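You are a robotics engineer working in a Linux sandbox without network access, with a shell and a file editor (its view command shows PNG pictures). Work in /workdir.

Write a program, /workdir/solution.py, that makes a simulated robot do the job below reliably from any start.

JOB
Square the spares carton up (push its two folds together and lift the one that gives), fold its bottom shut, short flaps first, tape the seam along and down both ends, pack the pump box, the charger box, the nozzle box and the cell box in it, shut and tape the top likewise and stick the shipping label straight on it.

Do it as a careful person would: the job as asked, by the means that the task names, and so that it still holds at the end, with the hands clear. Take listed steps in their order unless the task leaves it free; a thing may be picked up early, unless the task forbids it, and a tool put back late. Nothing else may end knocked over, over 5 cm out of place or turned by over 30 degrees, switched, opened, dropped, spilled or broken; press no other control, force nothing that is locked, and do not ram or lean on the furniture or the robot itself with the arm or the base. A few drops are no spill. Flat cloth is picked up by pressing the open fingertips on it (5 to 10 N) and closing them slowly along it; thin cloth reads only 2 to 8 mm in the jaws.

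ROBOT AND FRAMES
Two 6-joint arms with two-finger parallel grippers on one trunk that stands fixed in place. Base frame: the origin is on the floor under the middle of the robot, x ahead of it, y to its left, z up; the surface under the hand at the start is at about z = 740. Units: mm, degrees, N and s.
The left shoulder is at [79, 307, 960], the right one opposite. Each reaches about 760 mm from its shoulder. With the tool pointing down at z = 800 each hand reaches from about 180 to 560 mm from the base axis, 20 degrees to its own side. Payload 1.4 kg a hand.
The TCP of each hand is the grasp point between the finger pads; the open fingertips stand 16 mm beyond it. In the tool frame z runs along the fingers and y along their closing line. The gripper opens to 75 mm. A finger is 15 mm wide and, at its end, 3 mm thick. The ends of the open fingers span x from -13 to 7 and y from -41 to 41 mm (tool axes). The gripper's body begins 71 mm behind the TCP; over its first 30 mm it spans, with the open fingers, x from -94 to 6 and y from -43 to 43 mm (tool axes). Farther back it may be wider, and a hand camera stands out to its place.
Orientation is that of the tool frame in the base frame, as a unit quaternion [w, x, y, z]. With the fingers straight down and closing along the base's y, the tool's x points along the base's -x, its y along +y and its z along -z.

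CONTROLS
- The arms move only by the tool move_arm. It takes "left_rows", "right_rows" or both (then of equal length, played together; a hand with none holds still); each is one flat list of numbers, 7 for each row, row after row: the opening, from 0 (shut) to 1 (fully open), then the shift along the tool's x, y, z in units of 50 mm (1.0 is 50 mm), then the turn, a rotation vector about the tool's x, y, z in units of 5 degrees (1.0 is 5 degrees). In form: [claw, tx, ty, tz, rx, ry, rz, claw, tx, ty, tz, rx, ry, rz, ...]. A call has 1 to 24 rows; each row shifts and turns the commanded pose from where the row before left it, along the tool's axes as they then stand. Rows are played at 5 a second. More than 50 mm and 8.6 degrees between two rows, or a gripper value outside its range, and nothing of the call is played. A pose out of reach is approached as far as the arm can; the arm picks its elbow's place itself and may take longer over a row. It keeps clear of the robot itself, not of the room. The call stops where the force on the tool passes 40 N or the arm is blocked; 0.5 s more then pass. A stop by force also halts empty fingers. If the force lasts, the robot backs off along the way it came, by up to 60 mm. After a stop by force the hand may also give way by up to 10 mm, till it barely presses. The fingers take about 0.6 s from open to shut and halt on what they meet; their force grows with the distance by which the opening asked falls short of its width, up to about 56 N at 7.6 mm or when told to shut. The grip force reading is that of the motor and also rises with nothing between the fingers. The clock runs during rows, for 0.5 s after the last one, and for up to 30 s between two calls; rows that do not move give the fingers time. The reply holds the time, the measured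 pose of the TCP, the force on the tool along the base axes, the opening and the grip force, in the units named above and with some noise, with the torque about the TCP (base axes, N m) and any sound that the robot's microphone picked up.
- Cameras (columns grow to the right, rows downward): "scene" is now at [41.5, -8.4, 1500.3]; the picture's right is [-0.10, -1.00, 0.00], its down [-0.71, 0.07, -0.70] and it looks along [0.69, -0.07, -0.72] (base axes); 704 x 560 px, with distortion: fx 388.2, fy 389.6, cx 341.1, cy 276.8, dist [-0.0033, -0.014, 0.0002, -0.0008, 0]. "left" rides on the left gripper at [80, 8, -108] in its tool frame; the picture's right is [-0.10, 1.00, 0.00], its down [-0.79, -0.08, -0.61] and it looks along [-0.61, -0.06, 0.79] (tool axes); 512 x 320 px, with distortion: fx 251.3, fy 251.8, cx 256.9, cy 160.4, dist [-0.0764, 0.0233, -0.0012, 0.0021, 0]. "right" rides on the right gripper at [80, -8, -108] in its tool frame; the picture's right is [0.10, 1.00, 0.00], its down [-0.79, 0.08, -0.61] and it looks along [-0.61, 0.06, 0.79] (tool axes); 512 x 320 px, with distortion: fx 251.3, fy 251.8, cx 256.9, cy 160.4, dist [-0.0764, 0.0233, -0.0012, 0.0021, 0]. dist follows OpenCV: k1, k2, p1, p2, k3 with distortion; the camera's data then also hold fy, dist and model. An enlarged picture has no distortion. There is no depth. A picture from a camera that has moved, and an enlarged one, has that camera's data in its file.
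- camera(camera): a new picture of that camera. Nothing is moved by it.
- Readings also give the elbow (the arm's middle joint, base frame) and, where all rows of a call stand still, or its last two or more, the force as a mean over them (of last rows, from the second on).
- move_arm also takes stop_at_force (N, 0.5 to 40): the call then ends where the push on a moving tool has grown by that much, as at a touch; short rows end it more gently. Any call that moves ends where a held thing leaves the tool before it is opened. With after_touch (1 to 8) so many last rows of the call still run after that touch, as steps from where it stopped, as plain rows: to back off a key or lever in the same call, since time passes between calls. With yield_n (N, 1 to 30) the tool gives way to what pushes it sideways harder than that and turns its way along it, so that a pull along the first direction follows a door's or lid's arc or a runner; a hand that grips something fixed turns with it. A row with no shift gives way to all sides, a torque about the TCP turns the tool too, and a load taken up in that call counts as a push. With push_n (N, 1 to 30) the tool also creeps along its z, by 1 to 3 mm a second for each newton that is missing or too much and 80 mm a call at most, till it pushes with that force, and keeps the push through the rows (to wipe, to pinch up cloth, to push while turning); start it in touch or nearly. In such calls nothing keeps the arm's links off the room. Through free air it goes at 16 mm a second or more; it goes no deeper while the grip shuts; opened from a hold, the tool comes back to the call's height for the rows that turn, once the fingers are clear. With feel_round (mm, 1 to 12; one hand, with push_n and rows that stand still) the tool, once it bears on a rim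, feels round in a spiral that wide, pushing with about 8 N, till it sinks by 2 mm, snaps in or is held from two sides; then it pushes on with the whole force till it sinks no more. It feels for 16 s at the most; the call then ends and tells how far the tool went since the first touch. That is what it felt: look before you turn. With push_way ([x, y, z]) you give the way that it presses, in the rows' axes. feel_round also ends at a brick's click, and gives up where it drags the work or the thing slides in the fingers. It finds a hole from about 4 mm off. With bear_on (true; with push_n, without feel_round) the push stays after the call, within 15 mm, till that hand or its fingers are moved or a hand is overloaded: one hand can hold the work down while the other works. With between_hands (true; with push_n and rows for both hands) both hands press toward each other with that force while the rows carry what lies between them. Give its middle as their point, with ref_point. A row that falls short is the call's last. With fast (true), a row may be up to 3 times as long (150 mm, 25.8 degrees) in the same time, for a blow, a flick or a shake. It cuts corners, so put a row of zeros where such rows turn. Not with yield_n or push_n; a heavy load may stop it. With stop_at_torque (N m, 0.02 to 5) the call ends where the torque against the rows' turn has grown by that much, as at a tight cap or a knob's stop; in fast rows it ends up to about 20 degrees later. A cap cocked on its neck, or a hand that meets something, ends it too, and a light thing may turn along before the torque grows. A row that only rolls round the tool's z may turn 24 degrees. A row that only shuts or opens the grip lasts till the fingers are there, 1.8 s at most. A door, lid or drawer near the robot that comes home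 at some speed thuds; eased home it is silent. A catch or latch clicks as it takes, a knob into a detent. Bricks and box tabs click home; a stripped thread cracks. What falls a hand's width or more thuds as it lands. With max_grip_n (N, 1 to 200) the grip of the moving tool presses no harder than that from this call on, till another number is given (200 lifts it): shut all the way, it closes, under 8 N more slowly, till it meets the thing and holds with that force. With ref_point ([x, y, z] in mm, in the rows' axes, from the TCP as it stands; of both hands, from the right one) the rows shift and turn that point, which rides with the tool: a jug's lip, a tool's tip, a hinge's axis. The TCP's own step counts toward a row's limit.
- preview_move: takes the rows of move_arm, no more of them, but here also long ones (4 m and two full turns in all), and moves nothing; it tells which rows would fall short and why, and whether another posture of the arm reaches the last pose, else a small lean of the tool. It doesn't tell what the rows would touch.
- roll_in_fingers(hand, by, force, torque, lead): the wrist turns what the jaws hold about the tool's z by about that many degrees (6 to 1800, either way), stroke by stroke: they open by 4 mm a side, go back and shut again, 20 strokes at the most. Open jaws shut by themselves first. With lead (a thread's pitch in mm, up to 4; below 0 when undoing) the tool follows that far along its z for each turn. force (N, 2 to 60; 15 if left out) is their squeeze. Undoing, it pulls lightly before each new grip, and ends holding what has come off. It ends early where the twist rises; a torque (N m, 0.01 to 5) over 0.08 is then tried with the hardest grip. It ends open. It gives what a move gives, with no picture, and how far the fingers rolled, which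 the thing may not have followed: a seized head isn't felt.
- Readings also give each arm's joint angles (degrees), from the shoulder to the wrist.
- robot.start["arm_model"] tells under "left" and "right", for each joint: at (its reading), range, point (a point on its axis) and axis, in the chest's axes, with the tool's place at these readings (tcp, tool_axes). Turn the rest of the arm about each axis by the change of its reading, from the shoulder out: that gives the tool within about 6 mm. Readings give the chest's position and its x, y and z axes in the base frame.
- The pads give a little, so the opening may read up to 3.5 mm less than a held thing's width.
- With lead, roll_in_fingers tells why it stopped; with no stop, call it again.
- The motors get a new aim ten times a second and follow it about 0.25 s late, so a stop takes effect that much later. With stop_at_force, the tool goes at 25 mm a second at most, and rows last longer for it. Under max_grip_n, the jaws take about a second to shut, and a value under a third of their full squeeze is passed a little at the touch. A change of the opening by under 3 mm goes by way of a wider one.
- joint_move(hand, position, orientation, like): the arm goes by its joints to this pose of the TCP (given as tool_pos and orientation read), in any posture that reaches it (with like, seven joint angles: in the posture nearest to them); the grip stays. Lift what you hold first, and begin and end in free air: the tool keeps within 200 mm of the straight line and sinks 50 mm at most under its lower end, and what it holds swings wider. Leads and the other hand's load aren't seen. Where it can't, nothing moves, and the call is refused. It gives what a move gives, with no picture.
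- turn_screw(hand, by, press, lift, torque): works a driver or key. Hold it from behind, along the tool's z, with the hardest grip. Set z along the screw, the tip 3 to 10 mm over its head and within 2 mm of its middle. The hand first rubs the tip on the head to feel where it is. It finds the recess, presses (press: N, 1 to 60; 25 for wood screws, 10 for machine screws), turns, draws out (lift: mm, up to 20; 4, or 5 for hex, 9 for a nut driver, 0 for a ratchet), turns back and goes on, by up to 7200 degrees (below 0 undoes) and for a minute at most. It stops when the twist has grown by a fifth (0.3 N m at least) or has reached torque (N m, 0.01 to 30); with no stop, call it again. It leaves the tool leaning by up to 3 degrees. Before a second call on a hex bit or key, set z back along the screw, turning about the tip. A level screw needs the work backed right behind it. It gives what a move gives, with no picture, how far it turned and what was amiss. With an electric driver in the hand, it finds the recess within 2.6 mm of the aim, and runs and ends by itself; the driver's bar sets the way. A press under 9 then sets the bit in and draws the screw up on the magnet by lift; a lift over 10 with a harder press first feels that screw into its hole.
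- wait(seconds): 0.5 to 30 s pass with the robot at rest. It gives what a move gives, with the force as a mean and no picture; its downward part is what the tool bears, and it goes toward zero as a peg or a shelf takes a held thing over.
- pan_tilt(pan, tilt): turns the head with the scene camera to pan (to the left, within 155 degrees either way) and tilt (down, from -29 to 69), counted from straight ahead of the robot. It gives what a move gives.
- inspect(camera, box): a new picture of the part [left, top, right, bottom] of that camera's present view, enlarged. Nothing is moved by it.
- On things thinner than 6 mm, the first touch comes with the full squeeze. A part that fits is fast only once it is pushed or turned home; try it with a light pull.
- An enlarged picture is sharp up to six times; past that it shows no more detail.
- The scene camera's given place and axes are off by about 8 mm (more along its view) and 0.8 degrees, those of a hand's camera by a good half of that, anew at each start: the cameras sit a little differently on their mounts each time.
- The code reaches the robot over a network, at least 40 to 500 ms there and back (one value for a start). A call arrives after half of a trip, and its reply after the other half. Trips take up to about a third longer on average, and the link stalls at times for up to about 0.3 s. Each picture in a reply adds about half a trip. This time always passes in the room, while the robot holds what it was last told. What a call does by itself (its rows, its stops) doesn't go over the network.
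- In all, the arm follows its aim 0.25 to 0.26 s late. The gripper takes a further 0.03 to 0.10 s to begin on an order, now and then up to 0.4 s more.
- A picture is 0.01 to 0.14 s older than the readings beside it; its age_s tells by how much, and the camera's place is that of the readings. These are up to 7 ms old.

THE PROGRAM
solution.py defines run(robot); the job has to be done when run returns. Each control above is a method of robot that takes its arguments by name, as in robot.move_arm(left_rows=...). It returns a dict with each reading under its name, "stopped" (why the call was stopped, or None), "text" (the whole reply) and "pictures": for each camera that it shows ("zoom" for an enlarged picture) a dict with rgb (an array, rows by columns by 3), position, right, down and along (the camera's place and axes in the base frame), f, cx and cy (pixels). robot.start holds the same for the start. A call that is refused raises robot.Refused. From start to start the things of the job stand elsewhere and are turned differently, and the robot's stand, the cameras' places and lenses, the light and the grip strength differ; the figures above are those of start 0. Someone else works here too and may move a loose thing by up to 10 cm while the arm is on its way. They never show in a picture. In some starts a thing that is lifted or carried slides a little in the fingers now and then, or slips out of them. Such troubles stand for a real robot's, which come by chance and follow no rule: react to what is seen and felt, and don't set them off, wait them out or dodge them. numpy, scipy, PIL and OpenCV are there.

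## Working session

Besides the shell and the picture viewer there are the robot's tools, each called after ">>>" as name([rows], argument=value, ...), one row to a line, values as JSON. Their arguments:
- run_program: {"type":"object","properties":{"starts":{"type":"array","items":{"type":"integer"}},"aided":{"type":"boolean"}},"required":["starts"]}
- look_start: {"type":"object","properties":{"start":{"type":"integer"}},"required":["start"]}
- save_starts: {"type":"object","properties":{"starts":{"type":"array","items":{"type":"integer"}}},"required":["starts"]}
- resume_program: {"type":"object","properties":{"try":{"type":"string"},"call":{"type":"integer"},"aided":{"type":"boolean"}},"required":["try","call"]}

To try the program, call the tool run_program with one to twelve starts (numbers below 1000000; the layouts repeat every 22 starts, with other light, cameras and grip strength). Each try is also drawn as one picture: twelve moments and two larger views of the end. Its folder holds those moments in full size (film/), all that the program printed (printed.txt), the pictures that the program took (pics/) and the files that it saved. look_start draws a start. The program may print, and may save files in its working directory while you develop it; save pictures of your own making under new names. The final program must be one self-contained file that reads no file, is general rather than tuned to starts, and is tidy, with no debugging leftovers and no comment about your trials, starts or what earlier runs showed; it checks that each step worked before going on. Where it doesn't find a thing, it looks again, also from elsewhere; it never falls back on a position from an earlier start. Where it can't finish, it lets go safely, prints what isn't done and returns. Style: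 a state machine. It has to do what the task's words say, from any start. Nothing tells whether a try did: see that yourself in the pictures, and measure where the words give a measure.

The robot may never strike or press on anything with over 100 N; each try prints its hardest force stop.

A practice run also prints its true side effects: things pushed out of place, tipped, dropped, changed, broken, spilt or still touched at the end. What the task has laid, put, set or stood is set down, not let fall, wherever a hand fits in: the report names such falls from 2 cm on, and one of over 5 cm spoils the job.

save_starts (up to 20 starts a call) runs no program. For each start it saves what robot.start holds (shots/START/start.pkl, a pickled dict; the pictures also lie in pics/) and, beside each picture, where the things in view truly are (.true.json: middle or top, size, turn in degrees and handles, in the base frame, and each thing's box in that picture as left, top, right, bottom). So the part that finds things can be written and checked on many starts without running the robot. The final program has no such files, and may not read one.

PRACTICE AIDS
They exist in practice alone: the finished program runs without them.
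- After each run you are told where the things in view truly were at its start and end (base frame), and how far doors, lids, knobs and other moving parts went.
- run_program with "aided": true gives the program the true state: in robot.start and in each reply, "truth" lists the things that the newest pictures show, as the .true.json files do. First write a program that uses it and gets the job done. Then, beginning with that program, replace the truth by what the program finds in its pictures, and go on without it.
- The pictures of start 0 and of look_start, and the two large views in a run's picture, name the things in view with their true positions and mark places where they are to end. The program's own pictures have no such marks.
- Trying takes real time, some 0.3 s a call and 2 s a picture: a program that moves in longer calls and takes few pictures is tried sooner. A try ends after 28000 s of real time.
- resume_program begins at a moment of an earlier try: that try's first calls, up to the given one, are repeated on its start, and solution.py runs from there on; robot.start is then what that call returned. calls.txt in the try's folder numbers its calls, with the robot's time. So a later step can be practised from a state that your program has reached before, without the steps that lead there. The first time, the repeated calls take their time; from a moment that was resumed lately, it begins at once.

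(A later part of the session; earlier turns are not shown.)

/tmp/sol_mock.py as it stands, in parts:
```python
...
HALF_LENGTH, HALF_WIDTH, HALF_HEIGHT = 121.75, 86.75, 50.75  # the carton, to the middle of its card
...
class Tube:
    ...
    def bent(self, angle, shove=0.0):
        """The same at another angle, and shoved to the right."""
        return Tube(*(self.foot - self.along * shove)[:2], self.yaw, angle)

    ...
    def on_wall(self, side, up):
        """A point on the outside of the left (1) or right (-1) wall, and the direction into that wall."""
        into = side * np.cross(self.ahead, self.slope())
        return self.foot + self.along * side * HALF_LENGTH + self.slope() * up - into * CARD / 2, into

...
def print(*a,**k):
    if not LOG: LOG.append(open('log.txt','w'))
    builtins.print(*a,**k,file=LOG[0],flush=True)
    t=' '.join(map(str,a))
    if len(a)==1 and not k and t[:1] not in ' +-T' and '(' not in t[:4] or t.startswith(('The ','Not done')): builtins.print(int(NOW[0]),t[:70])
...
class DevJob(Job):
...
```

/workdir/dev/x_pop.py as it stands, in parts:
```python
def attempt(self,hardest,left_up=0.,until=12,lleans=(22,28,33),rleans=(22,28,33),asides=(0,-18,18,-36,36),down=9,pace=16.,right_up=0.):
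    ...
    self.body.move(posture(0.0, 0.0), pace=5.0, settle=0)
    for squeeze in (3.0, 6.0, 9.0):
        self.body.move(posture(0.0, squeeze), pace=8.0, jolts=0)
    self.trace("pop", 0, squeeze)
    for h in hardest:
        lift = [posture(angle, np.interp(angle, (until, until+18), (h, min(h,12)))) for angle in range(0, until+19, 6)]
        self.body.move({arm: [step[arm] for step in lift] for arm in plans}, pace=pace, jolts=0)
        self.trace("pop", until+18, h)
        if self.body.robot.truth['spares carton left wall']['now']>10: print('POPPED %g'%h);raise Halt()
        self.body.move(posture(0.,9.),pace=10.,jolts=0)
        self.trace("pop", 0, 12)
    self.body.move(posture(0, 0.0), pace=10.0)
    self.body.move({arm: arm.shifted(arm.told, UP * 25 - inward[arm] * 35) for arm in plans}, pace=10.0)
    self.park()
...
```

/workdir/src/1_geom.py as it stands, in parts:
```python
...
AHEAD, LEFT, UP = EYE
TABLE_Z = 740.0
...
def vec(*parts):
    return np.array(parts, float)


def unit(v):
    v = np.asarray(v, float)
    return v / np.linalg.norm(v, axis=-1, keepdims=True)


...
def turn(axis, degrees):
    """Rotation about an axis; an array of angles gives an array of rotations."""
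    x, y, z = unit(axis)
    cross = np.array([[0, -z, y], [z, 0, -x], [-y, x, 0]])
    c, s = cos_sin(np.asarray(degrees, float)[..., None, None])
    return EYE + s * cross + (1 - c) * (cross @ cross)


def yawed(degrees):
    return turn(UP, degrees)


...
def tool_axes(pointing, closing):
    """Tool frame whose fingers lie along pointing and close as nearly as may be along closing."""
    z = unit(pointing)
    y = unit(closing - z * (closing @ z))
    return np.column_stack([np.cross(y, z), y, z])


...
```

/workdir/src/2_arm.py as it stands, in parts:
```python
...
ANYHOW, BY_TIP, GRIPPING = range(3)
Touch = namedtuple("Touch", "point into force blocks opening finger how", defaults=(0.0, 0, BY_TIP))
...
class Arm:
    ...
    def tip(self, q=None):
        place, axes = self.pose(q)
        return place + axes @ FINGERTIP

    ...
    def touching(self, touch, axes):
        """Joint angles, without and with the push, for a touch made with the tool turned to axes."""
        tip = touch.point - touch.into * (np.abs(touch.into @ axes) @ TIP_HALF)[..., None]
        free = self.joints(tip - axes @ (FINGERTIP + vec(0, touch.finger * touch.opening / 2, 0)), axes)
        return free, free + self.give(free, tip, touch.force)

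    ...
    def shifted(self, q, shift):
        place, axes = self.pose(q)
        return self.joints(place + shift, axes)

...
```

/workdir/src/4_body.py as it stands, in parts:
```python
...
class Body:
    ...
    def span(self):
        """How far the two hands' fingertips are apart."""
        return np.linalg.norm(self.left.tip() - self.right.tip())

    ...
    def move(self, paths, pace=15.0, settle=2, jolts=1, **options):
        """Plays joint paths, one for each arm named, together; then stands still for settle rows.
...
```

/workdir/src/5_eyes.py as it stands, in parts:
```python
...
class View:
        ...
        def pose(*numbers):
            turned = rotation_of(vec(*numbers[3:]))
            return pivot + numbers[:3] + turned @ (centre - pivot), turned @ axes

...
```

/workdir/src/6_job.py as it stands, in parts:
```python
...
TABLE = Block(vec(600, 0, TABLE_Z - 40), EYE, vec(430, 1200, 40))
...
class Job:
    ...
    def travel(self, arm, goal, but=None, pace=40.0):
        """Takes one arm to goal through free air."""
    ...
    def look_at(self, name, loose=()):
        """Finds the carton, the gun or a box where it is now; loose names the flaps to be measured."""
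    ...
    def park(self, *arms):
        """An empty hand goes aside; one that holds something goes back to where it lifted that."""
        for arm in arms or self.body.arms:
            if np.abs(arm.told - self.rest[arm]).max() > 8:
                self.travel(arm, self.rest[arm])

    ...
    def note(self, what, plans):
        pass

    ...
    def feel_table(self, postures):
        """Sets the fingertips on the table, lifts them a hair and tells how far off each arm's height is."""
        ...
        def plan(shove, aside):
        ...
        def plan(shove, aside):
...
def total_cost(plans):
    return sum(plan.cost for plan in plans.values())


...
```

```bash
cd /workdir; sed -n 1,270p src/2_arm.py
```

```text
# ---------------------------------------------------------------------------------------------- the arms

JOINT_LOW = vec(-148, -88, 26, -88, 2, -118)
JOINT_HIGH = vec(173, 118, 175, 88, 178, 118)
JOINT_STIFFNESS = vec(80, 80, 80, 10, 10, 10)  # N m per radian
WRIST_GIVE = 10.5  # where the fourth joint stays much farther than this from its aim, the arm counts as blocked
JOINT_TRAVEL = vec(1.0, 0.9, 0.7, 0.5, 0.4, 0.25)  # how much a degree of each joint counts in a route
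ARM_DOUBT = vec(5, 5, 4, 0.5, 0.5, 0.8, 0.8, 0.8, 1.8, 1.8, 1.5)  # the usual size of Arm.correct's errors
UPPER_ARM, FOREARM, WRIST, HAND = vec(0, 0, 264), vec(245, 0, 60), vec(74, 0, 0), vec(166.3, 0, -44)
LEVEL = np.array([[0, 0, 1], [0, 1, 0], [-1, 0, 0.0]])  # tool axes with the fingers pointing ahead
FINGERTIP = vec(0, 0, 13.5)
TIP_HALF = vec(6, 3, 0)  # half the size of the shut fingertips
FULL_OPENING = 75.0
FINGER_EDGES = unit([(0, 0.3, -1), (0, -0.3, -1), (-0.97, 0.3, -1), (-0.97, -0.3, -1)])  # from the tip; they are slippery
TRUNK = [Block(vec(-100, 0, 600), EYE, vec(260, 440, 293)), Block(vec(-35, 0, 1200), EYE, vec(30, 35, 310)),
         Block(vec(10, 0, 1490), EYE, vec(55, 70, 50))]

Load = namedtuple("Load", "balls weight middle width", defaults=(0.0,))  # what a hand holds, in the tool frame
NO_LOAD = Load(np.zeros((0, 4)), 0.0, np.zeros(3))

# One moment of a contact: the fingertip (or the finger named by finger, -1 or 1 along the tool's y) lies
# on point and pushes with force; into is the direction into the surface.
# how tells whether any part of the finger will do, only its tip, or only its tip so square on that it grips.
ANYHOW, BY_TIP, GRIPPING = range(3)
Touch = namedtuple("Touch", "point into force blocks opening finger how", defaults=(0.0, 0, BY_TIP))
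Plan = namedtuple("Plan", "free pressing touches cost")  # joint angles without and with the push


def hand_balls(side, opening):
    """The gripper in the tool frame, without the last 14 mm of its fingers."""
    parts = [string_of_balls((-44, 0, -110), (-44, 0, -166), 2, 35),
             string_of_balls((15, 0, -118), (55, 8 * side, -118), 3, 8), [[82, 8 * side, -116, 18]]]
    for x in (-4, -44, -84):
        parts += [string_of_balls((x, -38, z), (x, 38, z), 2, 10) for z in (-68, -91)]
    outline = np.vstack([np.linspace((6, 2), (6, -58), 7), np.linspace((-19, 2), (-90, -58), 9),
                         np.linspace((-12, -12), (-40, -54), 4)])
    x, z = outline.T
    for y in (-1, 1):
        parts.append(np.column_stack([x, y * (opening / 2 + 3 + (16 - z) * 0.31), z, 0 * z]))
        if opening > 10:
            parts.append(np.column_stack([x, y * opening / 2 + 0 * z, z, 0 * z])[:16:2])
    return np.vstack(parts)


class Arm:
    """One arm: its geometry, what it was last told and what it holds."""

    def __init__(self, name):
        self.name = name
        self.side = 1 if name == "left" else -1
        self.correct(np.zeros(len(ARM_DOUBT)))
        self.told = self.read = None
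        self.opening = FULL_OPENING
        self.width = FULL_OPENING
        self.load = NO_LOAD

    def correct(self, errors):
        """Takes over how the arm differs from its drawing: its base's shift and tilt, its joints' zeros."""
        self.base = vec(60, 300 * self.side, 960) + errors[:3]
        self.tilt = rotation_of(vec(*errors[3:5], 0))
        self.offsets = errors[5:]

    def chain(self, q):
        """The tool's place and axes, the joints' places and the joints' axes."""
        q = q + self.offsets
        way = -self.side
        axes = self.tilt @ yawed(way * q[..., 0])
        hinge = axes[..., 1]
        shoulder = self.base + axes @ vec(20, 0, 0)
        axes = axes @ turn(LEFT, q[..., 1])
        elbow = shoulder + axes @ UPPER_ARM
        axes = axes @ turn(LEFT, q[..., 2] - 90)
        wrist = elbow + axes @ FOREARM
        axes = axes @ turn(LEFT, q[..., 3])
        knuckle, swing = wrist + axes @ WRIST, -way * axes[..., 2]
        axes = axes @ yawed(-way * (q[..., 4] - 90)) @ turn(AHEAD, way * q[..., 5])
        points = [self.base + 0 * elbow, shoulder, elbow, wrist, knuckle, knuckle]
        lines = [way * UP + 0 * elbow, hinge, hinge, hinge, swing, way * axes[..., 0]]
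        return knuckle + axes @ HAND, axes @ LEVEL, np.stack(points, -2), np.stack(lines, -2)

    def pose(self, q=None):
        return self.chain(self.read if q is None else q)[:2]

    def tip(self, q=None):
        place, axes = self.pose(q)
        return place + axes @ FINGERTIP

    def joints(self, place, axes):
        """Joint angles for poses; for a pose out of reach the elbow comes out straight, past its limit."""
        way = -self.side
        knuckle = (place - axes @ (LEVEL.T @ HAND) - self.base) @ self.tilt
        swing = np.degrees(np.arctan2(knuckle[..., 1], knuckle[..., 0]))
        rest = yawed(-swing) @ self.tilt.T @ axes @ LEVEL.T
        bend = np.degrees(np.arcsin(np.clip(rest[..., 1, 0], -1, 1)))
        pitch = np.degrees(np.arctan2(-rest[..., 2, 0], rest[..., 0, 0]))
        roll = np.degrees(np.arctan2(-rest[..., 1, 2], rest[..., 1, 1]))
        c, s = cos_sin(pitch)
        out = np.hypot(knuckle[..., 0], knuckle[..., 1]) - 20 - WRIST[0] * c
        high = knuckle[..., 2] + WRIST[0] * s
        span, upper, fore = np.hypot(out, high), UPPER_ARM[2], np.linalg.norm(FOREARM)

        def corner(a, b, opposite):
            return np.degrees(np.arccos(np.clip((a * a + b * b - opposite * opposite) / (2 * a * b), -1, 1)))

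        lift = np.degrees(np.arctan2(out, high)) - corner(upper, span, fore)
        elbow = 180 - corner(upper, fore, span) + math.degrees(math.atan2(FOREARM[2], FOREARM[0]))
        q = np.stack([way * swing, lift, elbow, wrap(pitch - lift - elbow + 90), 90 - way * bend, way * roll], -1)
        return q - self.offsets

    @staticmethod
    def play_left(q):
        """Degrees to the nearest joint limit."""
        return np.minimum(q - JOINT_LOW, JOINT_HIGH - q).min(-1)

    def give(self, q, point, force):
        """How far the soft joints give way when the hand exerts force at point."""
        _, _, points, lines = self.chain(q)
        torque = (np.cross(np.asarray(point)[..., None, :] - points, force) * lines).sum(-1) / 1000
        return np.degrees(torque / JOINT_STIFFNESS)

    def bearing(self, q):
        """What has to be told for the arm to stand at q with its load."""
        place, axes = self.pose(q)
        return q + self.give(q, place + axes @ self.load.middle, UP * self.load.weight)

    def push(self, point):
        """The force exerted at point, reckoned from how far the joints have given way."""
        weight = 1 / vec(0.4, 0.4, 0.4, 0.06, 0.06, 0.06) * np.radians(JOINT_STIFFNESS)
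        each = np.column_stack([self.give(self.read, point, force) * weight for force in EYE])
        return np.linalg.lstsq(each, (self.told - self.bearing(self.read)) * weight, rcond=None)[0]

    def balls(self, q=None, opening=None, loaded=True):
        """The arm and its load as balls, and for each the share of the usual clearance that it needs."""
        place, axes, points, lines = self.chain(self.read if q is None else q)
        hand = hand_balls(self.side, self.width if opening is None else opening)
        elbow, wrist, knuckle = (points[..., k, :] for k in (2, 3, 4))
        outward, upward = lines[..., 3, :] * self.side, lines[..., 4, :] * self.side  # the wrist's motors stand out so
        balls = np.concatenate([placed(np.vstack([hand, self.load.balls]) if loaded else hand, place, axes),
                                string_of_balls(knuckle + upward * 46, knuckle + upward * 72, 2, 31),
                                string_of_balls(knuckle, wrist + outward * 32, 2, 35),
                                string_of_balls(wrist, elbow + np.cross(wrist - elbow, lines[..., 3, :]) / 6, 6, 42)], -2)
        need = np.ones(balls.shape[-2])
        need[:len(hand)] = np.minimum(1, 0.1 + (16 - hand[:, 2]) / 100)
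        return balls, need

    def clearance(self, q, blocks, others=None, opening=None):
        """Distance from the blocks and, less a wider berth, from the other arm's balls."""
        balls, need = self.balls(q, opening)
        gap = (gaps_to_blocks(balls, list(blocks) + TRUNK) / need).min(-1)
        if others is not None:
            gap = np.minimum(gap, (gaps_to_balls(balls, others) / need).min(-1) - 15)
        return gap

    def berth(self, q, blocks, others):
        """Like clearance, but the plain distance of any part, the fingertips too."""
        tips = string_of_balls(FINGERTIP - LEFT * self.width / 2, FINGERTIP + LEFT * self.width / 2, 2, 5)
        balls = np.concatenate([self.balls(q)[0], placed(tips, *self.pose(q))], -2)
        return np.minimum(gaps_to_blocks(balls, list(blocks) + TRUNK), gaps_to_balls(balls, others) - 15).min(-1)

    def any_axes(self, near):
        """A spread of the tool orientations that this arm can take near a point."""
        bend, pitch, roll = np.array(list(itertools.product(range(-77, 78, 11), range(-10, 111, 10),
                                                            range(-110, 111, 20)))).T
        return yawed(heading(near - self.base)) @ turn(LEFT, pitch) @ yawed(bend) @ turn(AHEAD, roll) @ LEVEL

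    def cost(self, free, pressing, blocks, others=None, opening=None, wanted=True):
        """How tight each of some postures is: well under 1 is roomy, 5 is touching or at a joint's limit."""
        play = np.minimum(self.play_left(free), self.play_left(pressing))
        cost = np.full(play.shape, 1e6)
        able = (play > 0) & wanted
        if able.any():
            gap = self.clearance(free[able], blocks, others, opening)
            twist = (pressing - free)[able]
            cost[able] = (np.exp(np.minimum((11 - gap) / 7, 12)) + np.exp((5 - play[able]) / 4)
                          + (twist ** 2).sum(-1) / 2000 + np.clip(np.abs(twist[..., 3]) - WRIST_GIVE + 1, 0, 10) / 2.5)
        return cost

    def touching(self, touch, axes):
        """Joint angles, without and with the push, for a touch made with the tool turned to axes."""
        tip = touch.point - touch.into * (np.abs(touch.into @ axes) @ TIP_HALF)[..., None]
        free = self.joints(tip - axes @ (FINGERTIP + vec(0, touch.finger * touch.opening / 2, 0)), axes)
        return free, free + self.give(free, tip, touch.force)

    def plan(self, touches, choices=None, others=None, swivel=24):
        """The roomiest run of tool orientations for a run of touches.

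        choices holds the orientations allowed (one array, or one for each touch, matched by index), others
        the other arm's balls at each touch; the choice changes by swivel degrees a touch at the most.
        """
        if choices is None:
            choices = self.any_axes(touches[len(touches) // 2].point)
        if np.ndim(choices) == 3:
            choices = [choices] * len(touches)
        flat = choices[0].reshape(-1, 9)
        total, came_from, postures = None, [], []
        for k, touch in enumerate(touches):
            postures.append(self.touching(touch, choices[k]))
            cost = np.zeros(len(choices[k]))
            if touch.how != ANYHOW:
                rake = np.degrees(np.arcsin((-touch.into @ choices[k] @ FINGER_EDGES.T).min(-1)))
                cost += np.exp((10 - rake) / 6)
            if touch.how == GRIPPING:
                slant = np.degrees(np.arccos(choices[k][..., 2] @ touch.into * 0.9999))
                cost += np.exp(np.minimum(slant - 33, 50) / 5)
            cost += self.cost(*postures[-1], touch.blocks, None if others is None else others[k], touch.opening,
                              cost < 8)
            if total is not None:
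                best = np.argsort(total)[:300]
                apart = np.degrees(np.arccos(np.clip((flat @ flat[best].T - 1) / 2, -1, 1)))
                ways = total[best] + np.where(apart <= swivel + 0.5, 0.15 * (apart / 20) ** 2, 1e6)
                came_from.append(best[ways.argmin(1)])
                cost = cost + ways.min(1)
            total = cost
        picks = [int(total.argmin())]
        for back in reversed(came_from):
            picks.insert(0, back[picks[0]])
        return Plan(*(np.array([postures[k][part][i] for k, i in enumerate(picks)]) for part in (0, 1)),
                    touches, float(total.min()) / len(touches))

    def shifted(self, q, shift):
        place, axes = self.pose(q)
        return self.joints(place + shift, axes)

    def nudged(self, q, shift):
        """Like shifted for a short way, but with the wrist kept still."""
        place, _, points, lines = self.chain(q)
        rates = np.cross(lines[:3], place - points[:3]).T
        return q + np.append(np.degrees(np.linalg.solve(rates, shift)), np.zeros(3))

    def route(self, goal, blocks, others):
        """Joint angles that lead from where the arm is to goal, clear of everything; None if there are none."""
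        ends = np.array([np.clip(self.read, JOINT_LOW, JOINT_HIGH), goal])
        end_places, end_gaps = self.pose(ends)[0], self.berth(ends, blocks, others)

        def clear(q):
            near = cdist(self.pose(q)[0], end_places) * 0.15 + end_gaps - 1.5
            return self.berth(q, blocks, others) >= np.minimum(22, near.min(1))

        def leg_clear(a, b):
            return clear(np.linspace(a, b, 2 + int(np.abs((b - a) * JOINT_TRAVEL).max() / 1.5))).all()

        if leg_clear(*ends):
            return ends[1:]
        chance = np.random.default_rng(0)
        for spread in (22, 45):
            between = ends[0] + (ends[1] - ends[0]) * chance.uniform(-0.1, 1.1, (500, 1)).clip(0, 1)
            between = between + chance.normal(0, spread, (500, 6)) * chance.uniform(0.3, 1, (500, 1))
            between = between[self.play_left(between) > 3]
            nodes = np.vstack([ends, between[clear(between)][:160]])
            lengths = cdist(nodes * JOINT_TRAVEL, nodes * JOINT_TRAVEL) + 6
            known = set()
            for _ in range(400):
                before = dijkstra(lengths, indices=0, return_predecessors=True)[1]
                if before[1] < 0:
                    break
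                way = [1]
                while way[0]:
                    way.insert(0, before[way[0]])
                for a, b in zip(way, way[1:]):
                    if (a, b) not in known and not leg_clear(nodes[a], nodes[b]):
                        lengths[a, b] = lengths[b, a] = 0
                        break
                    known.add((a, b))
                else:
                    return nodes[way[1:]]
        return None
```

```bash
cd /workdir; sed -n 289,301p src/6_job.py; sed -n '/^class Tube/,/^class Carton/p' src/3_things.py; for s in 4 7 8 10; do echo "#### $s"; sed -n '14,60p' runs/088_start$s/log.txt | grep -v "^    pop [1-9]" | cut -c1-150 | head -32; done
```

```text
    def feel_table(self, postures):
        """Sets the fingertips on the table, lifts them a hair and tells how far off each arm's height is."""
        down = {}
        for arm, q in postures.items():
            place, axes = arm.pose(q)
            down[arm] = arm.shifted(q, UP * (TABLE_Z + 2 - (place + axes @ FINGERTIP)[2]))
        self.body.move({arm: arm.shifted(q, UP * 10) for arm, q in down.items()}, pace=10.0, settle=0)
        self.body.move({arm: q + arm.give(q, arm.pose(q)[0], -UP * 2.5) for arm, q in down.items()}, pace=3.0)
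        level = {arm: float(np.clip(arm.tip()[2] - TABLE_Z - 2, -6, 4)) for arm in down}
        self.trace("table", *level.values())
        self.body.move({arm: arm.shifted(q, UP * (level[arm] + 2)) for arm, q in down.items()}, pace=6.0)
        return {arm: offset + 2 for arm, offset in level.items()}

class Tube:
    """The carton as it lies on one long wall, from flat (angle 0) to square (angle 90); its far end may be shut."""

    def __init__(self, x, y, yaw, angle, shut=False):
        self.foot = vec(x, y, TABLE_Z + CARD / 2)  # the middle of the wall that lies on the table
        self.yaw, self.angle, self.shut = yaw, angle, shut
        self.ahead, self.along = yawed(yaw)[:, 0], yawed(yaw)[:, 1]

    def bent(self, angle, shove=0.0):
        """The same at another angle, and shoved to the right."""
        return Tube(*(self.foot - self.along * shove)[:2], self.yaw, angle)

    def slope(self):
        c, s = cos_sin(self.angle)
        return UP * s - self.along * c

    def on_wall(self, side, up):
        """A point on the outside of the left (1) or right (-1) wall, and the direction into that wall."""
        into = side * np.cross(self.ahead, self.slope())
        return self.foot + self.along * side * HALF_LENGTH + self.slope() * up - into * CARD / 2, into

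    def sheets(self):
        low = [self.foot + self.along * side * HALF_LENGTH for side in (1, -1)]
        high = [corner + self.slope() * 2 * HALF_WIDTH + UP * max(0, CARD - self.angle / 4) for corner in low]
        walls = ((low[0], low[1], HALF_HEIGHT), (high[0], high[1], HALF_HEIGHT),
                 (low[0], high[0], SHORT_HINGE), (low[1], high[1], SHORT_HINGE))
        return [sheet(a - self.ahead * (hinge + FLAP), b - self.ahead * (hinge + FLAP),
                      self.ahead * (2 * hinge + FLAP * (2 - self.shut))) for a, b, hinge in walls]

    def blocks(self):
        return [sheet_block(corners) for corners in self.sheets()]

    def middle(self):
        return self.foot + self.slope() * HALF_WIDTH


class Carton:
#### 4
== square 344
  see tube [ 342.8 -160.4] yaw 10.0 ang 0.0 err [-3  1 -1 -2]
== pop_open 344
  plan drag l 0.37 (-60,69)-(-60,59)
== square 396
  missing ['carton']
  see tube [ 353.7 -209.1] yaw 10.0 ang 0.0 err [-4  0  0 -2]
  see tube [ 354.2 -209.2] yaw 9.9 ang 0.0 err [-4  0  0 -2]
== pop_open 396
  plan pop 68 l 2.30 (-52,52)-(-52,52) r 108506.11 (47,43)-(47,43)
pop_open: the gun is in the way
== pop_open 429
  plan drag l 0.77 (-61,59)-(-61,59)
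== square 466
  missing ['carton']
  see tube [ 373.9 -216.4] yaw 0.4 ang 0.0 err [-2 -3 -2 -2]
  see tube [ 373.1 -217. ] yaw 0.4 ang 0.4 err [-3 -4 -2 -2]
== pop_open 466
  plan pop 68 l 1.10 (-61,52)-(-61,52) r 3.55 (62,60)-(62,60)
    pop 0 9 403.5 l tip[441.2 -96.  744.8] F[ 0.  -8.6 -4.2] lag 35/6/4 r tip[ 442.2 -499.5  746.5] F[-0.2  7.7 -0.2] lag 47/11/6 [376.0, -213.0, 744.
== square 522
  missing ['carton']
pum(-2 0 -1) cha(-3 -1 -0) cel(-2 1 -1)
  see tube [ 365.7 -237. ] yaw -1.1 ang 0.0 err [-2 -3 -1 -2]
noz(-4 -1 -1)   see tube [ 366.1 -236.6] yaw -1.3 ang 0.0 err [-2 -3 -1 -2]
== pop_open 522
  plan pop 68 l 0.71 (-58,49)-(-58,49) r 3.34 (53,57)-(53,57)
    pop 0 9 403.2 l tip[ 437.5 -119.   746. ] F[-0.1 -8.4 -4.2] lag 36/6/4 r tip[ 425. -522.  746.] F[ 0.4  7.9 -0.2] lag 49/11/7 [368.0, -234.0, 746.
    pop 0 9 341.4 l tip[ 421.2 -135.6  745.2] F[ 0.3 -3.7 -1.3] lag 15/3/2 r tip[ 421.8 -475.7  775.4] F[ 0.9  3.  -6.6] lag 23/2/3 [356.0, -251.0, 74
== square 589
  missing ['carton']
pum(-3 1 -1) cha(-3 -1 -1) cel(-2 1 -1)
#### 7
== square 319
  see tube [ 493.  -150.9] yaw 0.5 ang 0.0 err [ 8  5  0 -2]
== pop_open 319
  plan pop 68 l 0.20 (-56,56)-(-56,56) r 6.47 (37,43)-(37,43)
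pop_open: the gun is in the way
== pop_open 359
  plan pop 68 l 0.20 (-56,56)-(-56,56) r 122.25 (37,43)-(37,43)
pop_open: the gun is in the way
== pop_open 389
  plan pop 68 l 0.20 (-56,56)-(-56,56) r 122.25 (37,43)-(37,43)
pop_open: no room for the hands
== square 389
  see tube [ 492.9 -150.9] yaw 0.5 ang 0.0 err [ 8  5  1 -2]
== pop_open 389
  plan pop 68 l 0.20 (-56,56)-(-56,56) r 120.61 (37,43)-(37,43)
pop_open: no room for the hands
== square 389
  see tube [ 493.1 -149.9] yaw 0.6 ang 0.0 err [ 8  6  1 -2]
== pop_open 389
  plan pop 68 l 0.20 (-56,56)-(-56,56) r 96.10 (37,43)-(37,43)
pop_open: no room for the hands
== square 389
  see tube [ 493.1 -150. ] yaw 0.5 ang 0.0 err [ 8  6  1 -2]
== pop_open 389
  plan pop 68 l 0.20 (-56,56)-(-56,56) r 96.14 (37,43)-(37,43)
pop_open: no room for the hands
== square 389
  see tube [ 492.9 -150. ] yaw 0.5 ang 0.0 err [ 8  6  0 -2]
== pop_open 389
  plan pop 68 l 0.20 (-56,56)-(-56,56) r 91.03 (37,43)-(37,43)
pop_open: no room for the hands
== square 389
#### 8
== square 265
  see tube [ 405.9 -279.6] yaw 4.0 ang 0.0 err [ 2 -6  0 -2]
== pop_open 265
  plan pop -68 l 1.99 (-41,39)-(-41,39) r 3.37 (41,43)-(41,43)
    pop 0 9 327.3 l tip[ 314.8 -195.4  766.3] F[ 1.2 -2.4 -2.2] lag 3/0/0 r tip[ 342.1 -521.3  754.1] F[ 0.7  1.4 -0.7] lag 5/1/1 [431.0, -237.0, 742.
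pop_open: a finger has slipped off its fold
  !! left hand out of reach, approached as far as the arm can: row 1 (row 1: the arm would meet the robot's body; short by 9.0 mm and 0.0 degrees)
  !! left hand out of reach, approached as far as the arm can: row 1 (row 1: the arm would meet the robot's body; short by 11.0 mm and 0.0 degrees)
the left arm did not come clear: a pose was out of reach
== square 308
  missing ['carton']
  see tube [ 433.4 -240.8] yaw -7.3 ang 0.0 err [ 2 -4  0 -2]
cha(-0 -6 -0) square: the pump box is not to be seen
== square 326
pum(1 -5 -0) cel(1 -5 -1)
noz(0 -6 0)   see tube [ 432.3 -241.9] yaw -7.1 ang 0.0 err [ 1 -5  0 -2]
== pop_open 329
  plan drag r 0.01 (-23,89)-(27,89)
== square 354
  missing ['carton']
  see tube [ 429.4 -266.2] yaw -6.0 ang 0.0 err [ 1 -4  0 -2]
  see tube [ 429.5 -266.7] yaw -6.0 ang 0.0 err [ 1 -5  0 -2]
== pop_open 354
  plan pop 68 l 1.53 (-38,45)-(-38,45) r 2.70 (34,47)-(34,47)
  !! stop 365.5 stopped in row 15 (left hand): the force on the tool passed its limit at 40 [-2.3, 3.7, 0.4] [0.1, 0.1, 0.3]
    pop 0 9 399.6 l tip[ 505.5 -157.2  745.7] F[-0.1 -8.6 -4.6] lag 49/8/6 r tip[ 463.  -554.6  743.8] F[0.6 7.9 0.6] lag 51/11/7 [426.0, -259.0, 742.
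    pop 0 9 400.1 l tip[ 506.1 -156.   746.4] F[ 0.3 -9.1 -5.1] lag 51/8/6 r tip[ 462.6 -553.7  744.1] F[1.2 8.  0.4] lag 50/11/7 [427.0, -258.0, 742.
    pop 0 9 399.8 l tip[ 505.3 -155.5  744.7] F[-0.4 -8.6 -4.5] lag 50/9/6 r tip[ 460.  -552.7  743.9] F[1.  8.4 0.7] lag 49/12/7 [426.0, -257.0, 742.
    pop 0 9 399.8 l tip[ 505.7 -156.4  746.2] F[-0.1 -8.8 -4.8] lag 50/8/6 r tip[ 461.  -553.7  744.2] F[1.8 8.1 0.2] lag 50/11/7 [426.0, -257.0, 742.
    pop 0 0 415.1 l tip[ 510.3 -151.   745.4] F[ 0.6 -0.2 -0.4] lag 1/0/1 r tip[ 464.4 -563.6  744.7] F[0.3 0.  0.2] lag 2/1/0 [426.0, -258.0, 742.0] 
pop_open: the creases do not give
== square 422
#### 10
== square 322
  see tube [ 477.3 -128.9] yaw 1.1 ang 0.0 err [-5  3  0 -2]
== pop_open 322
  plan pop 68 l 0.16 (-62,58)-(-62,58) r 24326.27 (53,52)-(53,52)
pop_open: the gun is in the way
== pop_open 360
  plan pop 68 l 0.16 (-62,58)-(-62,58) r 2.52 (59,55)-(59,55)
pop_open: the gun is in the way
== pop_open 390
  plan pop 68 l 0.16 (-62,58)-(-62,58) r 5.20 (59,55)-(59,55)
    pop 0 9 400.7 l tip[540.3 -10.3 744. ] F[ 0.2 -7.8 -4. ] lag 38/6/4 r tip[ 550.4 -410.8  744.7] F[0.1 7.6 0.1] lag 48/9/7 [480.0, -129.0, 742.0] y
    pop 0 9 400.3 l tip[540.4  -9.5 744.4] F[ 0.2 -8.1 -4.1] lag 39/6/4 r tip[ 548.5 -409.7  745.8] F[0.3 8.1 0. ] lag 46/10/7 [479.0, -128.0, 742.0] 
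    pop 0 9 400.2 l tip[539.8  -9.4 743.8] F[ 0.3 -8.1 -4.1] lag 39/6/4 r tip[ 549.3 -409.5  746.4] F[-0.2  7.9  0. ] lag 46/10/7 [480.0, -128.0, 742.
== square 462
cha(-6 3 0) pum(-4 3 0) noz(-5 3 -0) cel(-5 4 -0)
  see tube [ 474.6 -126.1] yaw 0.6 ang 14.5 err [-4  2  0  1]
== raise_walls 462
  plan raise r 170.78 (90,86)-(-89,66) l 0.99 (-63,58)-(-67,27)
raise_walls: no room for the hands
== square 462
  see tube [ 474.3 -122.8] yaw 0.6 ang 14.5 err [-5  5  0  1]
== raise_walls 462
  plan raise r 74.20 (90,86)-(-89,66) l 1.02 (-63,58)-(-67,27)
raise_walls: no room for the hands
== square 462
  see tube [ 474.5 -122.4] yaw 0.5 ang 14.5 err [-5  6  0  1]
== raise_walls 462
  plan raise r 65.62 (90,86)-(-89,66) l 1.03 (-91,60)-(-67,27)
raise_walls: no room for the hands
== square 462
  see tube [ 474.6 -125.5] yaw 0.5 ang 14.5 err [-4  2  0  1]
== raise_walls 462
```

```bash
cd /workdir; cat > dev/exp_pop.py <<'E'

def exp(self):
    body=self.body;P=body.robot
    for (ls,lroll,rs,rroll,heights) in VARIANTS:
        tube=self.look_at("carton")
        inward={self.left:-tube.along,self.right:tube.along}
        room=self.room()[1:]+[TABLE._replace(centre=TABLE.centre-UP*2)]
        def touches(angle,squeeze,aside,up=0):
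            fold=tube.foot+tube.along*(HALF_LENGTH-1)+tube.ahead*aside-UP
            lifted=tube.bent(angle).on_wall(-1,168)[0]+tube.ahead*aside+UP*up
            line=unit(fold-lifted)
            hold=-tube.along*squeeze*(line@tube.along)-UP*np.clip(squeeze*0.6-1,0,9)
            return {self.left:Touch(fold,-tube.along,hold,room,how=ANYHOW),self.right:Touch(lifted,tube.along,line*squeeze,room,how=ANYHOW)}
        def plan_at(aside):
            plans={}
            for arm,sl,roll in((self.left,ls,lroll),(self.right,rs,rroll)):
                way=inward[arm];ch=[]
                for f,sign,r in itertools.product(range(0,46,5),(1,-1),(roll,-roll)):
                    A=tool_axes(turn(tube.along,-f)@(way*math.tan(math.radians(sl))-UP),way*sign)@yawed(r)
                    if roll==0 or (A[:,0]@way)*(A[:,0]@tube.ahead)*np.sign(roll)<0: ch.append(A)
                first=touches(0,16,aside)[arm]
                plans[arm]=arm.plan([first._replace(point=first.point-way*24),first,touches(60,3,aside)[arm]],np.array(ch),swivel=0)
            return total_cost(plans)+abs(aside)/100,aside,plans
        _,aside,plans=min(map(plan_at,(0,-18,18,-36,36)),key=lambda o:o[0])
        self.note("pop %s %d"%((ls,lroll,rs,rroll),aside),plans)
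        if total_cost(plans)>12: continue
        for arm in plans:
            A=arm.pose(plans[arm].free[0])[1]
            c=np.array([A@vec(x,y,0) for x in(-6,6) for y in(-3,3)]);print('     corners (lead, up)',arm.name,np.column_stack([c@inward[arm],c[:,2]-c[:,2].min()]).round(1).tolist())
        level=dict.fromkeys(plans,0.0)
        def posture(angle,squeeze,up=0):
            return {arm:arm.touching(t._replace(point=t.point+UP*level[arm]),arm.pose(plans[arm].free[0])[1])[1] for arm,t in touches(angle,squeeze,aside,up).items()}
        beside={arm:arm.shifted(q,-inward[arm]*24) for arm,q in posture(0.,0.).items()}
        for arm,q in beside.items():
            arm.opening=0.0;self.travel(arm,arm.shifted(q,UP*40))
        for up in heights:
            level=self.feel_table(beside)
            rest={arm:TABLE_Z+level[arm] for arm in plans}
            body.move({arm:arm.shifted(q,-inward[arm]*24) for arm,q in posture(0.,0.,up).items()},pace=5.0)
            body.move(posture(0.,0.,up),pace=5.0,settle=0)
            body.move(posture(0.,3.,up),pace=6.0);h3=[a.tip()[2]-rest[a] for a in plans]
            body.move(posture(0.,7.,up),pace=6.0);h7=[a.tip()[2]-rest[a] for a in plans];out=[]
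            if body.span()>385:
              for F in(8,11,14,18,22):
                body.move(posture(12.,F,up),pace=10.0,jolts=0,settle=3)
                lw=P.truth['spares carton left wall']['now'] if P.truth['spares carton left wall']['at']>P.t-.01 else 180-P.truth['spares carton back wall']['now']
                out.append('%d:%.0f'%(F,lw))
                if lw>6 or body.span()<385: break
            print('     up',up,'h',vec(*h3),vec(*h7),'span %.0f'%body.span(),*out)
            body.move(posture(0.,3.,up),pace=8.0);body.move(posture(0.,0.,up),pace=8.0)
            body.move({arm:arm.shifted(q,UP*15) for arm,q in beside.items()},pace=10.0)
        self.park()
DevJob.exp=exp
E
python3 dev/build.py at=088_start9:pop_open:0 STATE=exp x=exp_pop.py "VARIANTS=[(33,0,35,0,(1,3,5,7,9)),(33,25,35,0,(1,3,5,7,9)),(33,25,35,25,(1,3,5,7,9))]"
```

```text
resume 088_start9 call 192 314.9 314.9
```

>>> resume_program(try="088_start9", call=192, aided=true)

```text
start 9: the program ran to its end; ended at 444 s after 67 calls; force stops 0; side effects: none; picture: runs/089_start9/film.png
truly, at the start (base frame, mm): pump box middle [515.0, -22.0, 757.0], turned -8.0 degrees; spares carton inside top [454.0, -201.0, 828.0], turned -95.0 degrees; charger box middle [648.0, -14.0, 757.0], turned 31.0 degrees; nozzle box middle [414.0, 59.0, 754.0], turned -49.0 degrees; cell box middle [587.0, 92.0, 751.0], turned -128.0 degrees; shipping label middle [773.0, 66.0, 815.0], turned -94.0 degrees; spares carton front bottom flap middle [405.0, -197.0, 742.0], turned to 0.0 degrees (shut 90.0, open 0.0); spares carton left bottom flap middle [412.0, -162.0, 749.0], turned to 0.0 degrees (shut 90.0, open 0.0); folded teal t-shirt middle [407.0, 346.0, 769.0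], turned -89.0 degrees; spares carton back bottom flap middle [390.0, -366.0, 752.0], turned to 0.0 degrees (shut 90.0, open 0.0); folded teal t-shirt middle [415.0, 337.0, 749.0], turned -91.0 degrees; spares carton left wall middle [502.0, -170.0, 749.0], turned to 2.0 degrees (shut 90.0, open 0.0); spares carton back wall middle [484.0, -374.0, 752.0], turned to 178.0 degrees (shut 90.0, open 0.0); spares carton left top flap middle [591.0, -178.0, 749.0], turned to 0.0 degrees (shut 90.0, open 0.0); spares carton front top flap middle [592.0, -213.0, 742.0], turned to 0.0 degrees (shut 90.0, open 0.0); spares carton back top flap middle [577.0, -383.0, 752.0], turned to 0.0 degrees (shut 90.0, open 0.0)
truly, at the end (base frame, mm): spares carton middle [514.0, -172.0, 742.0], turned -101.0 degrees; pump box middle [521.0, -19.0, 757.0], turned -10.0 degrees; spares carton inside top [470.0, -163.0, 828.0], turned -101.0 degrees; charger box middle [648.0, -14.0, 757.0], turned 31.0 degrees; nozzle box middle [414.0, 59.0, 754.0], turned -49.0 degrees; cell box middle [587.0, 92.0, 751.0], turned -128.0 degrees; shipping label middle [773.0, 66.0, 815.0], turned -94.0 degrees
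truly, parts that move: spares carton front bottom flap turns from 90 (shut) to 0 (open) degrees: 0 at the start, 0 to 0 on the way, -0 at the end; spares carton left bottom flap turns from 90 (shut) to 0 (open) degrees: 0 at the start, 0 to 0.3 on the way, 0.3 at the end; spares carton back bottom flap turns from 90 (shut) to 0 (open) degrees: 0 at the start, 0 to 0 on the way, 0 at the end; spares carton left wall turns from 90 (shut) to 0 (open) degrees: 2 at the start, 2 to 2 on the way, 2 at the end; spares carton back wall turns from 90 (shut) to 0 (open) degrees: 178 at the start, 178 to 178 on the way, 178 at the end; spares carton left top flap turns from 90 (shut) to 0 (open) degrees: 0 at the start, 0 to 0 on the way, 0 at the end; spares carton front top flap turns from 90 (shut) to 0 (open) degrees: 0 at the start, 0 to 0 on the way, 0 at the end; spares carton back top flap turns from 90 (shut) to 0 (open) degrees: 0 at the start, 0 to 0 on the way, 0 at the end
```

```bash
cd /workdir; cat runs/089_start9/log.txt | cut -c1-200
```

```text
resume 314.9 317.4 pop_open
== exp 317 cha(8 -6 -1) noz(10 -4 -1) cel(10 -7 -0)
pum(8 -5 -0)   see tube [ 508.8 -208.9] yaw -4.9 ang 0.0 err [10 -4  0 -2]
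  plan pop (33, 0, 35, 0) -36 l 10.09 (-50,39)-(-50,39) r 0.99 (59,50)-(59,50)
     corners (lead, up) left [[2.5, 10.2], [-2.5, 7.7], [2.5, 2.5], [-2.5, 0.0]]
     corners (lead, up) right [[-2.5, 4.1], [2.5, 7.3], [-2.5, 0.0], [2.5, 3.2]]
     up 1 h [7.2 3. ] [4.9 9.5] span 354
     up 3 h [6.5 4.7] [ 4.5 10.5] span 349
     up 5 h [6.7 8.2] [ 4.1 13. ] span 346
     up 7 h [5.6 7. ] [ 4.1 14.4] span 348
     up 9 h [ 7.5 10.6] [ 4.4 16. ] span 348
  see tube [ 524.1 -175.6] yaw -11.0 ang 0.0 err [10 -4  0 -2]
  plan pop (33, 25, 35, 0) 36 l 39.84 (-63,46)-(-63,46) r 0.26 (58,52)-(58,52)
  see tube [ 523.6 -177.3] yaw -11.0 ang 0.0 err [10 -5  0 -2]
  plan pop (33, 25, 35, 25) 36 l 46.60 (-63,46)-(-63,46) r 0.20 (52,50)-(52,50)
```

```bash
cd /workdir; sed -i 's/(0,-18,18,-36,36)/(0,-18,18,-36,36,-68,68)/; s/abs(aside)\/100,aside/abs(aside)\/200,aside/; s/if total_cost(plans)>12: continue/if total_cost(plans)>7: continue/' dev/exp_pop.py
python3 dev/build.py at=088_start9:pop_open:0 STATE=exp x=exp_pop.py "VARIANTS=[(28,0,35,0,(1,3,5,7)),(28,25,35,0,(1,3,5,7)),(28,25,35,25,(1,3,5,7))]"
```

```text
resume 088_start9 call 192 314.9 314.9
```

>>> resume_program(try="088_start9", call=192, aided=true)

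```text
start 9: the program ran to its end; ended at 728 s after 192 calls; force stops 1, the hardest at 40 N; side effects: none; picture: runs/090_start9/film.png
truly, at the start (base frame, mm): pump box middle [515.0, -22.0, 757.0], turned -8.0 degrees; spares carton inside top [454.0, -201.0, 828.0], turned -95.0 degrees; charger box middle [648.0, -14.0, 757.0], turned 31.0 degrees; nozzle box middle [414.0, 59.0, 754.0], turned -49.0 degrees; cell box middle [587.0, 92.0, 751.0], turned -128.0 degrees; shipping label middle [773.0, 66.0, 815.0], turned -94.0 degrees; spares carton front bottom flap middle [405.0, -197.0, 742.0], turned to 0.0 degrees (shut 90.0, open 0.0); spares carton left bottom flap middle [412.0, -162.0, 749.0], turned to 0.0 degrees (shut 90.0, open 0.0); folded teal t-shirt middle [407.0, 346.0, 769.0], turned -89.0 degrees; spares carton back bottom flap middle [390.0, -366.0, 752.0], turned to 0.0 degrees (shut 90.0, open 0.0); folded teal t-shirt middle [415.0, 337.0, 749.0], turned -91.0 degrees; spares carton left wall middle [502.0, -170.0, 749.0], turned to 2.0 degrees (shut 90.0, open 0.0); spares carton back wall middle [484.0, -374.0, 752.0], turned to 178.0 degrees (shut 90.0, open 0.0); spares carton left top flap middle [591.0, -178.0, 749.0], turned to 0.0 degrees (shut 90.0, open 0.0); spares carton front top flap middle [592.0, -213.0, 742.0], turned to 0.0 degrees (shut 90.0, open 0.0); spares carton back top flap middle [577.0, -383.0, 752.0], turned to 0.0 degrees (shut 90.0, open 0.0)
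truly, at the end (base frame, mm): spares carton middle [503.0, -200.0, 742.0], turned -94.0 degrees; pump box middle [515.0, -22.0, 757.0], turned -8.0 degrees; spares carton inside top [458.0, -197.0, 829.0], turned -94.0 degrees; charger box middle [648.0, -14.0, 757.0], turned 31.0 degrees; nozzle box middle [414.0, 59.0, 754.0], turned -49.0 degrees; cell box middle [587.0, 92.0, 751.0], turned -128.0 degrees; shipping label middle [773.0, 66.0, 815.0], turned -94.0 degrees
truly, parts that move: spares carton front bottom flap turns from 90 (shut) to 0 (open) degrees: 0 at the start, -0.2 to 0 on the way, -0 at the end; spares carton left bottom flap turns from 90 (shut) to 0 (open) degrees: 0 at the start, -0.2 to 0.4 on the way, 0.1 at the end; spares carton back bottom flap turns from 90 (shut) to 0 (open) degrees: 0 at the start, -0.5 to 0.1 on the way, -0.5 at the end; spares carton left wall turns from 90 (shut) to 0 (open) degrees: 2 at the start, 2 to 15.4 on the way, 2 at the end; spares carton back wall turns from 90 (shut) to 0 (open) degrees: 178 at the start, 164.6 to 178 on the way, 178 at the end; spares carton left top flap turns from 90 (shut) to 0 (open) degrees: 0 at the start, 0 to 0 on the way, 0 at the end; spares carton front top flap turns from 90 (shut) to 0 (open) degrees: 0 at the start, 0 to 0.2 on the way, 0.2 at the end; spares carton back top flap turns from 90 (shut) to 0 (open) degrees: 0 at the start, 0 to 0 on the way, 0 at the end
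```

```bash
cd /workdir; cat runs/090_start9/log.txt | cut -c1-200
```

```text
resume 314.9 317.4 pop_open
== exp 317 cel(9 -7 -1)
pum(8 -5 -0) cha(8 -7 -1) noz(10 -4 -1)   see tube [ 508.4 -209.1] yaw -5.1 ang 0.3 err [ 9 -4  0 -2]
  plan pop (28, 0, 35, 0) -68 l 0.92 (-44,42)-(-44,42) r 1.07 (64,52)-(64,52)
     corners (lead, up) left [[2.6, 9.9], [-2.6, 7.7], [2.6, 2.2], [-2.6, 0.0]]
     corners (lead, up) right [[-2.5, 3.1], [2.5, 6.4], [-2.5, 0.0], [2.5, 3.3]]
     up 1 h [2.7 3. ] [1.6 2.6] span 396 8:2 11:2 14:2 18:2 22:2
     up 3 h [2.4 4.7] [1.  4.7] span 396 8:2 11:2 14:2 18:2 22:2
     up 5 h [0.5 4.1] [1.2 4.9] span 396 8:2 11:2 14:2 18:2 22:2
     up 7 h [1.9 6.9] [1.4 7.9] span 398 8:2 11:2 14:13
  see tube [ 509.8 -206.9] yaw -4.8 ang 0.0 err [10 -4  0 -2]
  plan pop (28, 25, 35, 0) -68 l 3.70 (-41,38)-(-41,38) r 1.06 (64,52)-(64,52)
     corners (lead, up) left [[0.2, 9.6], [-4.6, 6.0], [4.6, 3.6], [-0.2, 0.0]]
     corners (lead, up) right [[-2.5, 3.1], [2.5, 6.4], [-2.5, 0.0], [2.5, 3.3]]
     up 1 h [2.1 2.7] [2.3 3.4] span 400 8:2 11:2 14:13
     up 3 h [3.2 2.7] [2.3 3.4] span 400 8:2 11:2 14:15
     up 5 h [2.7 6.6] [1.9 6.5] span 401 8:4 11:12
     up 7 h [3.5 8.4] [2.1 8.7] span 402 8:3 11:9
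  see tube [ 510.3 -205.6] yaw -4.3 ang 0.0 err [10 -5  0 -2]
  plan pop (28, 25, 35, 25) -68 l 3.44 (-41,38)-(-41,38) r 1.02 (59,50)-(59,50)
     corners (lead, up) left [[0.2, 9.6], [-4.6, 6.0], [4.6, 3.6], [-0.2, 0.0]]
     corners (lead, up) right [[-4.3, 1.0], [0.2, 4.8], [-0.2, 0.0], [4.3, 3.8]]
     up 1 h [3.7 1.8] [2.3 3.4] span 399 8:2 11:2 14:5 18:15
  !! stop 640.1 stopped in row 4 (left hand): the force on the tool passed its limit at 40  [-0.2, -0.3, 0.6] [0.0, 0.6, 0.3]
     up 3 h [3.4 2.5] [3.  4.1] span 398 8:2 11:2 14:3 18:15
     up 5 h [6.  3.1] [5.3 5.3] span 398 8:2 11:2 14:2 18:2 22:2
     up 7 h [3.5 8.6] [2.8 9.6] span 405 8:10
```

```bash
cd /workdir; python3 dev/build.py at=088_start9:pop_open:0 STATE=exp x=exp_pop.py "VARIANTS=[(22,15,35,15,(6,7,8,9,10,12))]"
```

```text
resume 088_start9 call 192 314.9 314.9
```

>>> resume_program(try="088_start9", call=192, aided=true)

```text
start 9: the program ran to its end; ended at 488 s after 85 calls; force stops 0; side effects: none; picture: runs/091_start9/film.png
truly, at the start (base frame, mm): pump box middle [515.0, -22.0, 757.0], turned -8.0 degrees; spares carton inside top [454.0, -201.0, 828.0], turned -95.0 degrees; charger box middle [648.0, -14.0, 757.0], turned 31.0 degrees; nozzle box middle [414.0, 59.0, 754.0], turned -49.0 degrees; cell box middle [587.0, 92.0, 751.0], turned -128.0 degrees; shipping label middle [773.0, 66.0, 815.0], turned -94.0 degrees; spares carton front bottom flap middle [405.0, -197.0, 742.0], turned to 0.0 degrees (shut 90.0, open 0.0); spares carton left bottom flap middle [412.0, -162.0, 749.0], turned to 0.0 degrees (shut 90.0, open 0.0); folded teal t-shirt middle [407.0, 346.0, 769.0], turned -89.0 degrees; spares carton back bottom flap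 middle [390.0, -366.0, 752.0], turned to 0.0 degrees (shut 90.0, open 0.0); folded teal t-shirt middle [415.0, 337.0, 749.0], turned -91.0 degrees; spares carton left wall middle [502.0, -170.0, 749.0], turned to 2.0 degrees (shut 90.0, open 0.0); spares carton back wall middle [484.0, -374.0, 752.0], turned to 178.0 degrees (shut 90.0, open 0.0); spares carton left top flap middle [591.0, -178.0, 749.0], turned to 0.0 degrees (shut 90.0, open 0.0); spares carton front top flap middle [592.0, -213.0, 742.0], turned to 0.0 degrees (shut 90.0, open 0.0); spares carton back top flap middle [577.0, -383.0, 752.0], turned to 0.0 degrees (shut 90.0, open 0.0)
truly, at the end (base frame, mm): spares carton middle [484.0, -219.0, 742.0], turned -85.0 degrees; pump box middle [515.0, -22.0, 757.0], turned -8.0 degrees; spares carton inside top [440.0, -222.0, 828.0], turned -85.0 degrees; charger box middle [648.0, -14.0, 757.0], turned 31.0 degrees; nozzle box middle [414.0, 59.0, 754.0], turned -49.0 degrees; cell box middle [587.0, 92.0, 751.0], turned -128.0 degrees; shipping label middle [773.0, 66.0, 815.0], turned -94.0 degrees; spares carton back bottom flap middle [405.0, -396.0, 751.0], turned to 0.3 degrees (shut 90.0, open 0.0)
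truly, parts that move: spares carton front bottom flap turns from 90 (shut) to 0 (open) degrees: 0 at the start, -0.1 to 0 on the way, 0 at the end; spares carton left bottom flap turns from 90 (shut) to 0 (open) degrees: 0 at the start, -0.4 to 0.8 on the way, -0.2 at the end; spares carton back bottom flap turns from 90 (shut) to 0 (open) degrees: 0 at the start, -0.7 to 0.3 on the way, 0.3 at the end; spares carton left wall turns from 90 (shut) to 0 (open) degrees: 2 at the start, 2 to 16.2 on the way, 2 at the end; spares carton back wall turns from 90 (shut) to 0 (open) degrees: 178 at the start, 163.8 to 178 on the way, 178 at the end; spares carton left top flap turns from 90 (shut) to 0 (open) degrees: 0 at the start, 0 to 0 on the way, 0 at the end; spares carton front top flap turns from 90 (shut) to 0 (open) degrees: 0 at the start, 0 to 0.1 on the way, 0.1 at the end; spares carton back top flap turns from 90 (shut) to 0 (open) degrees: 0 at the start, 0 to 0 on the way, 0 at the end
```

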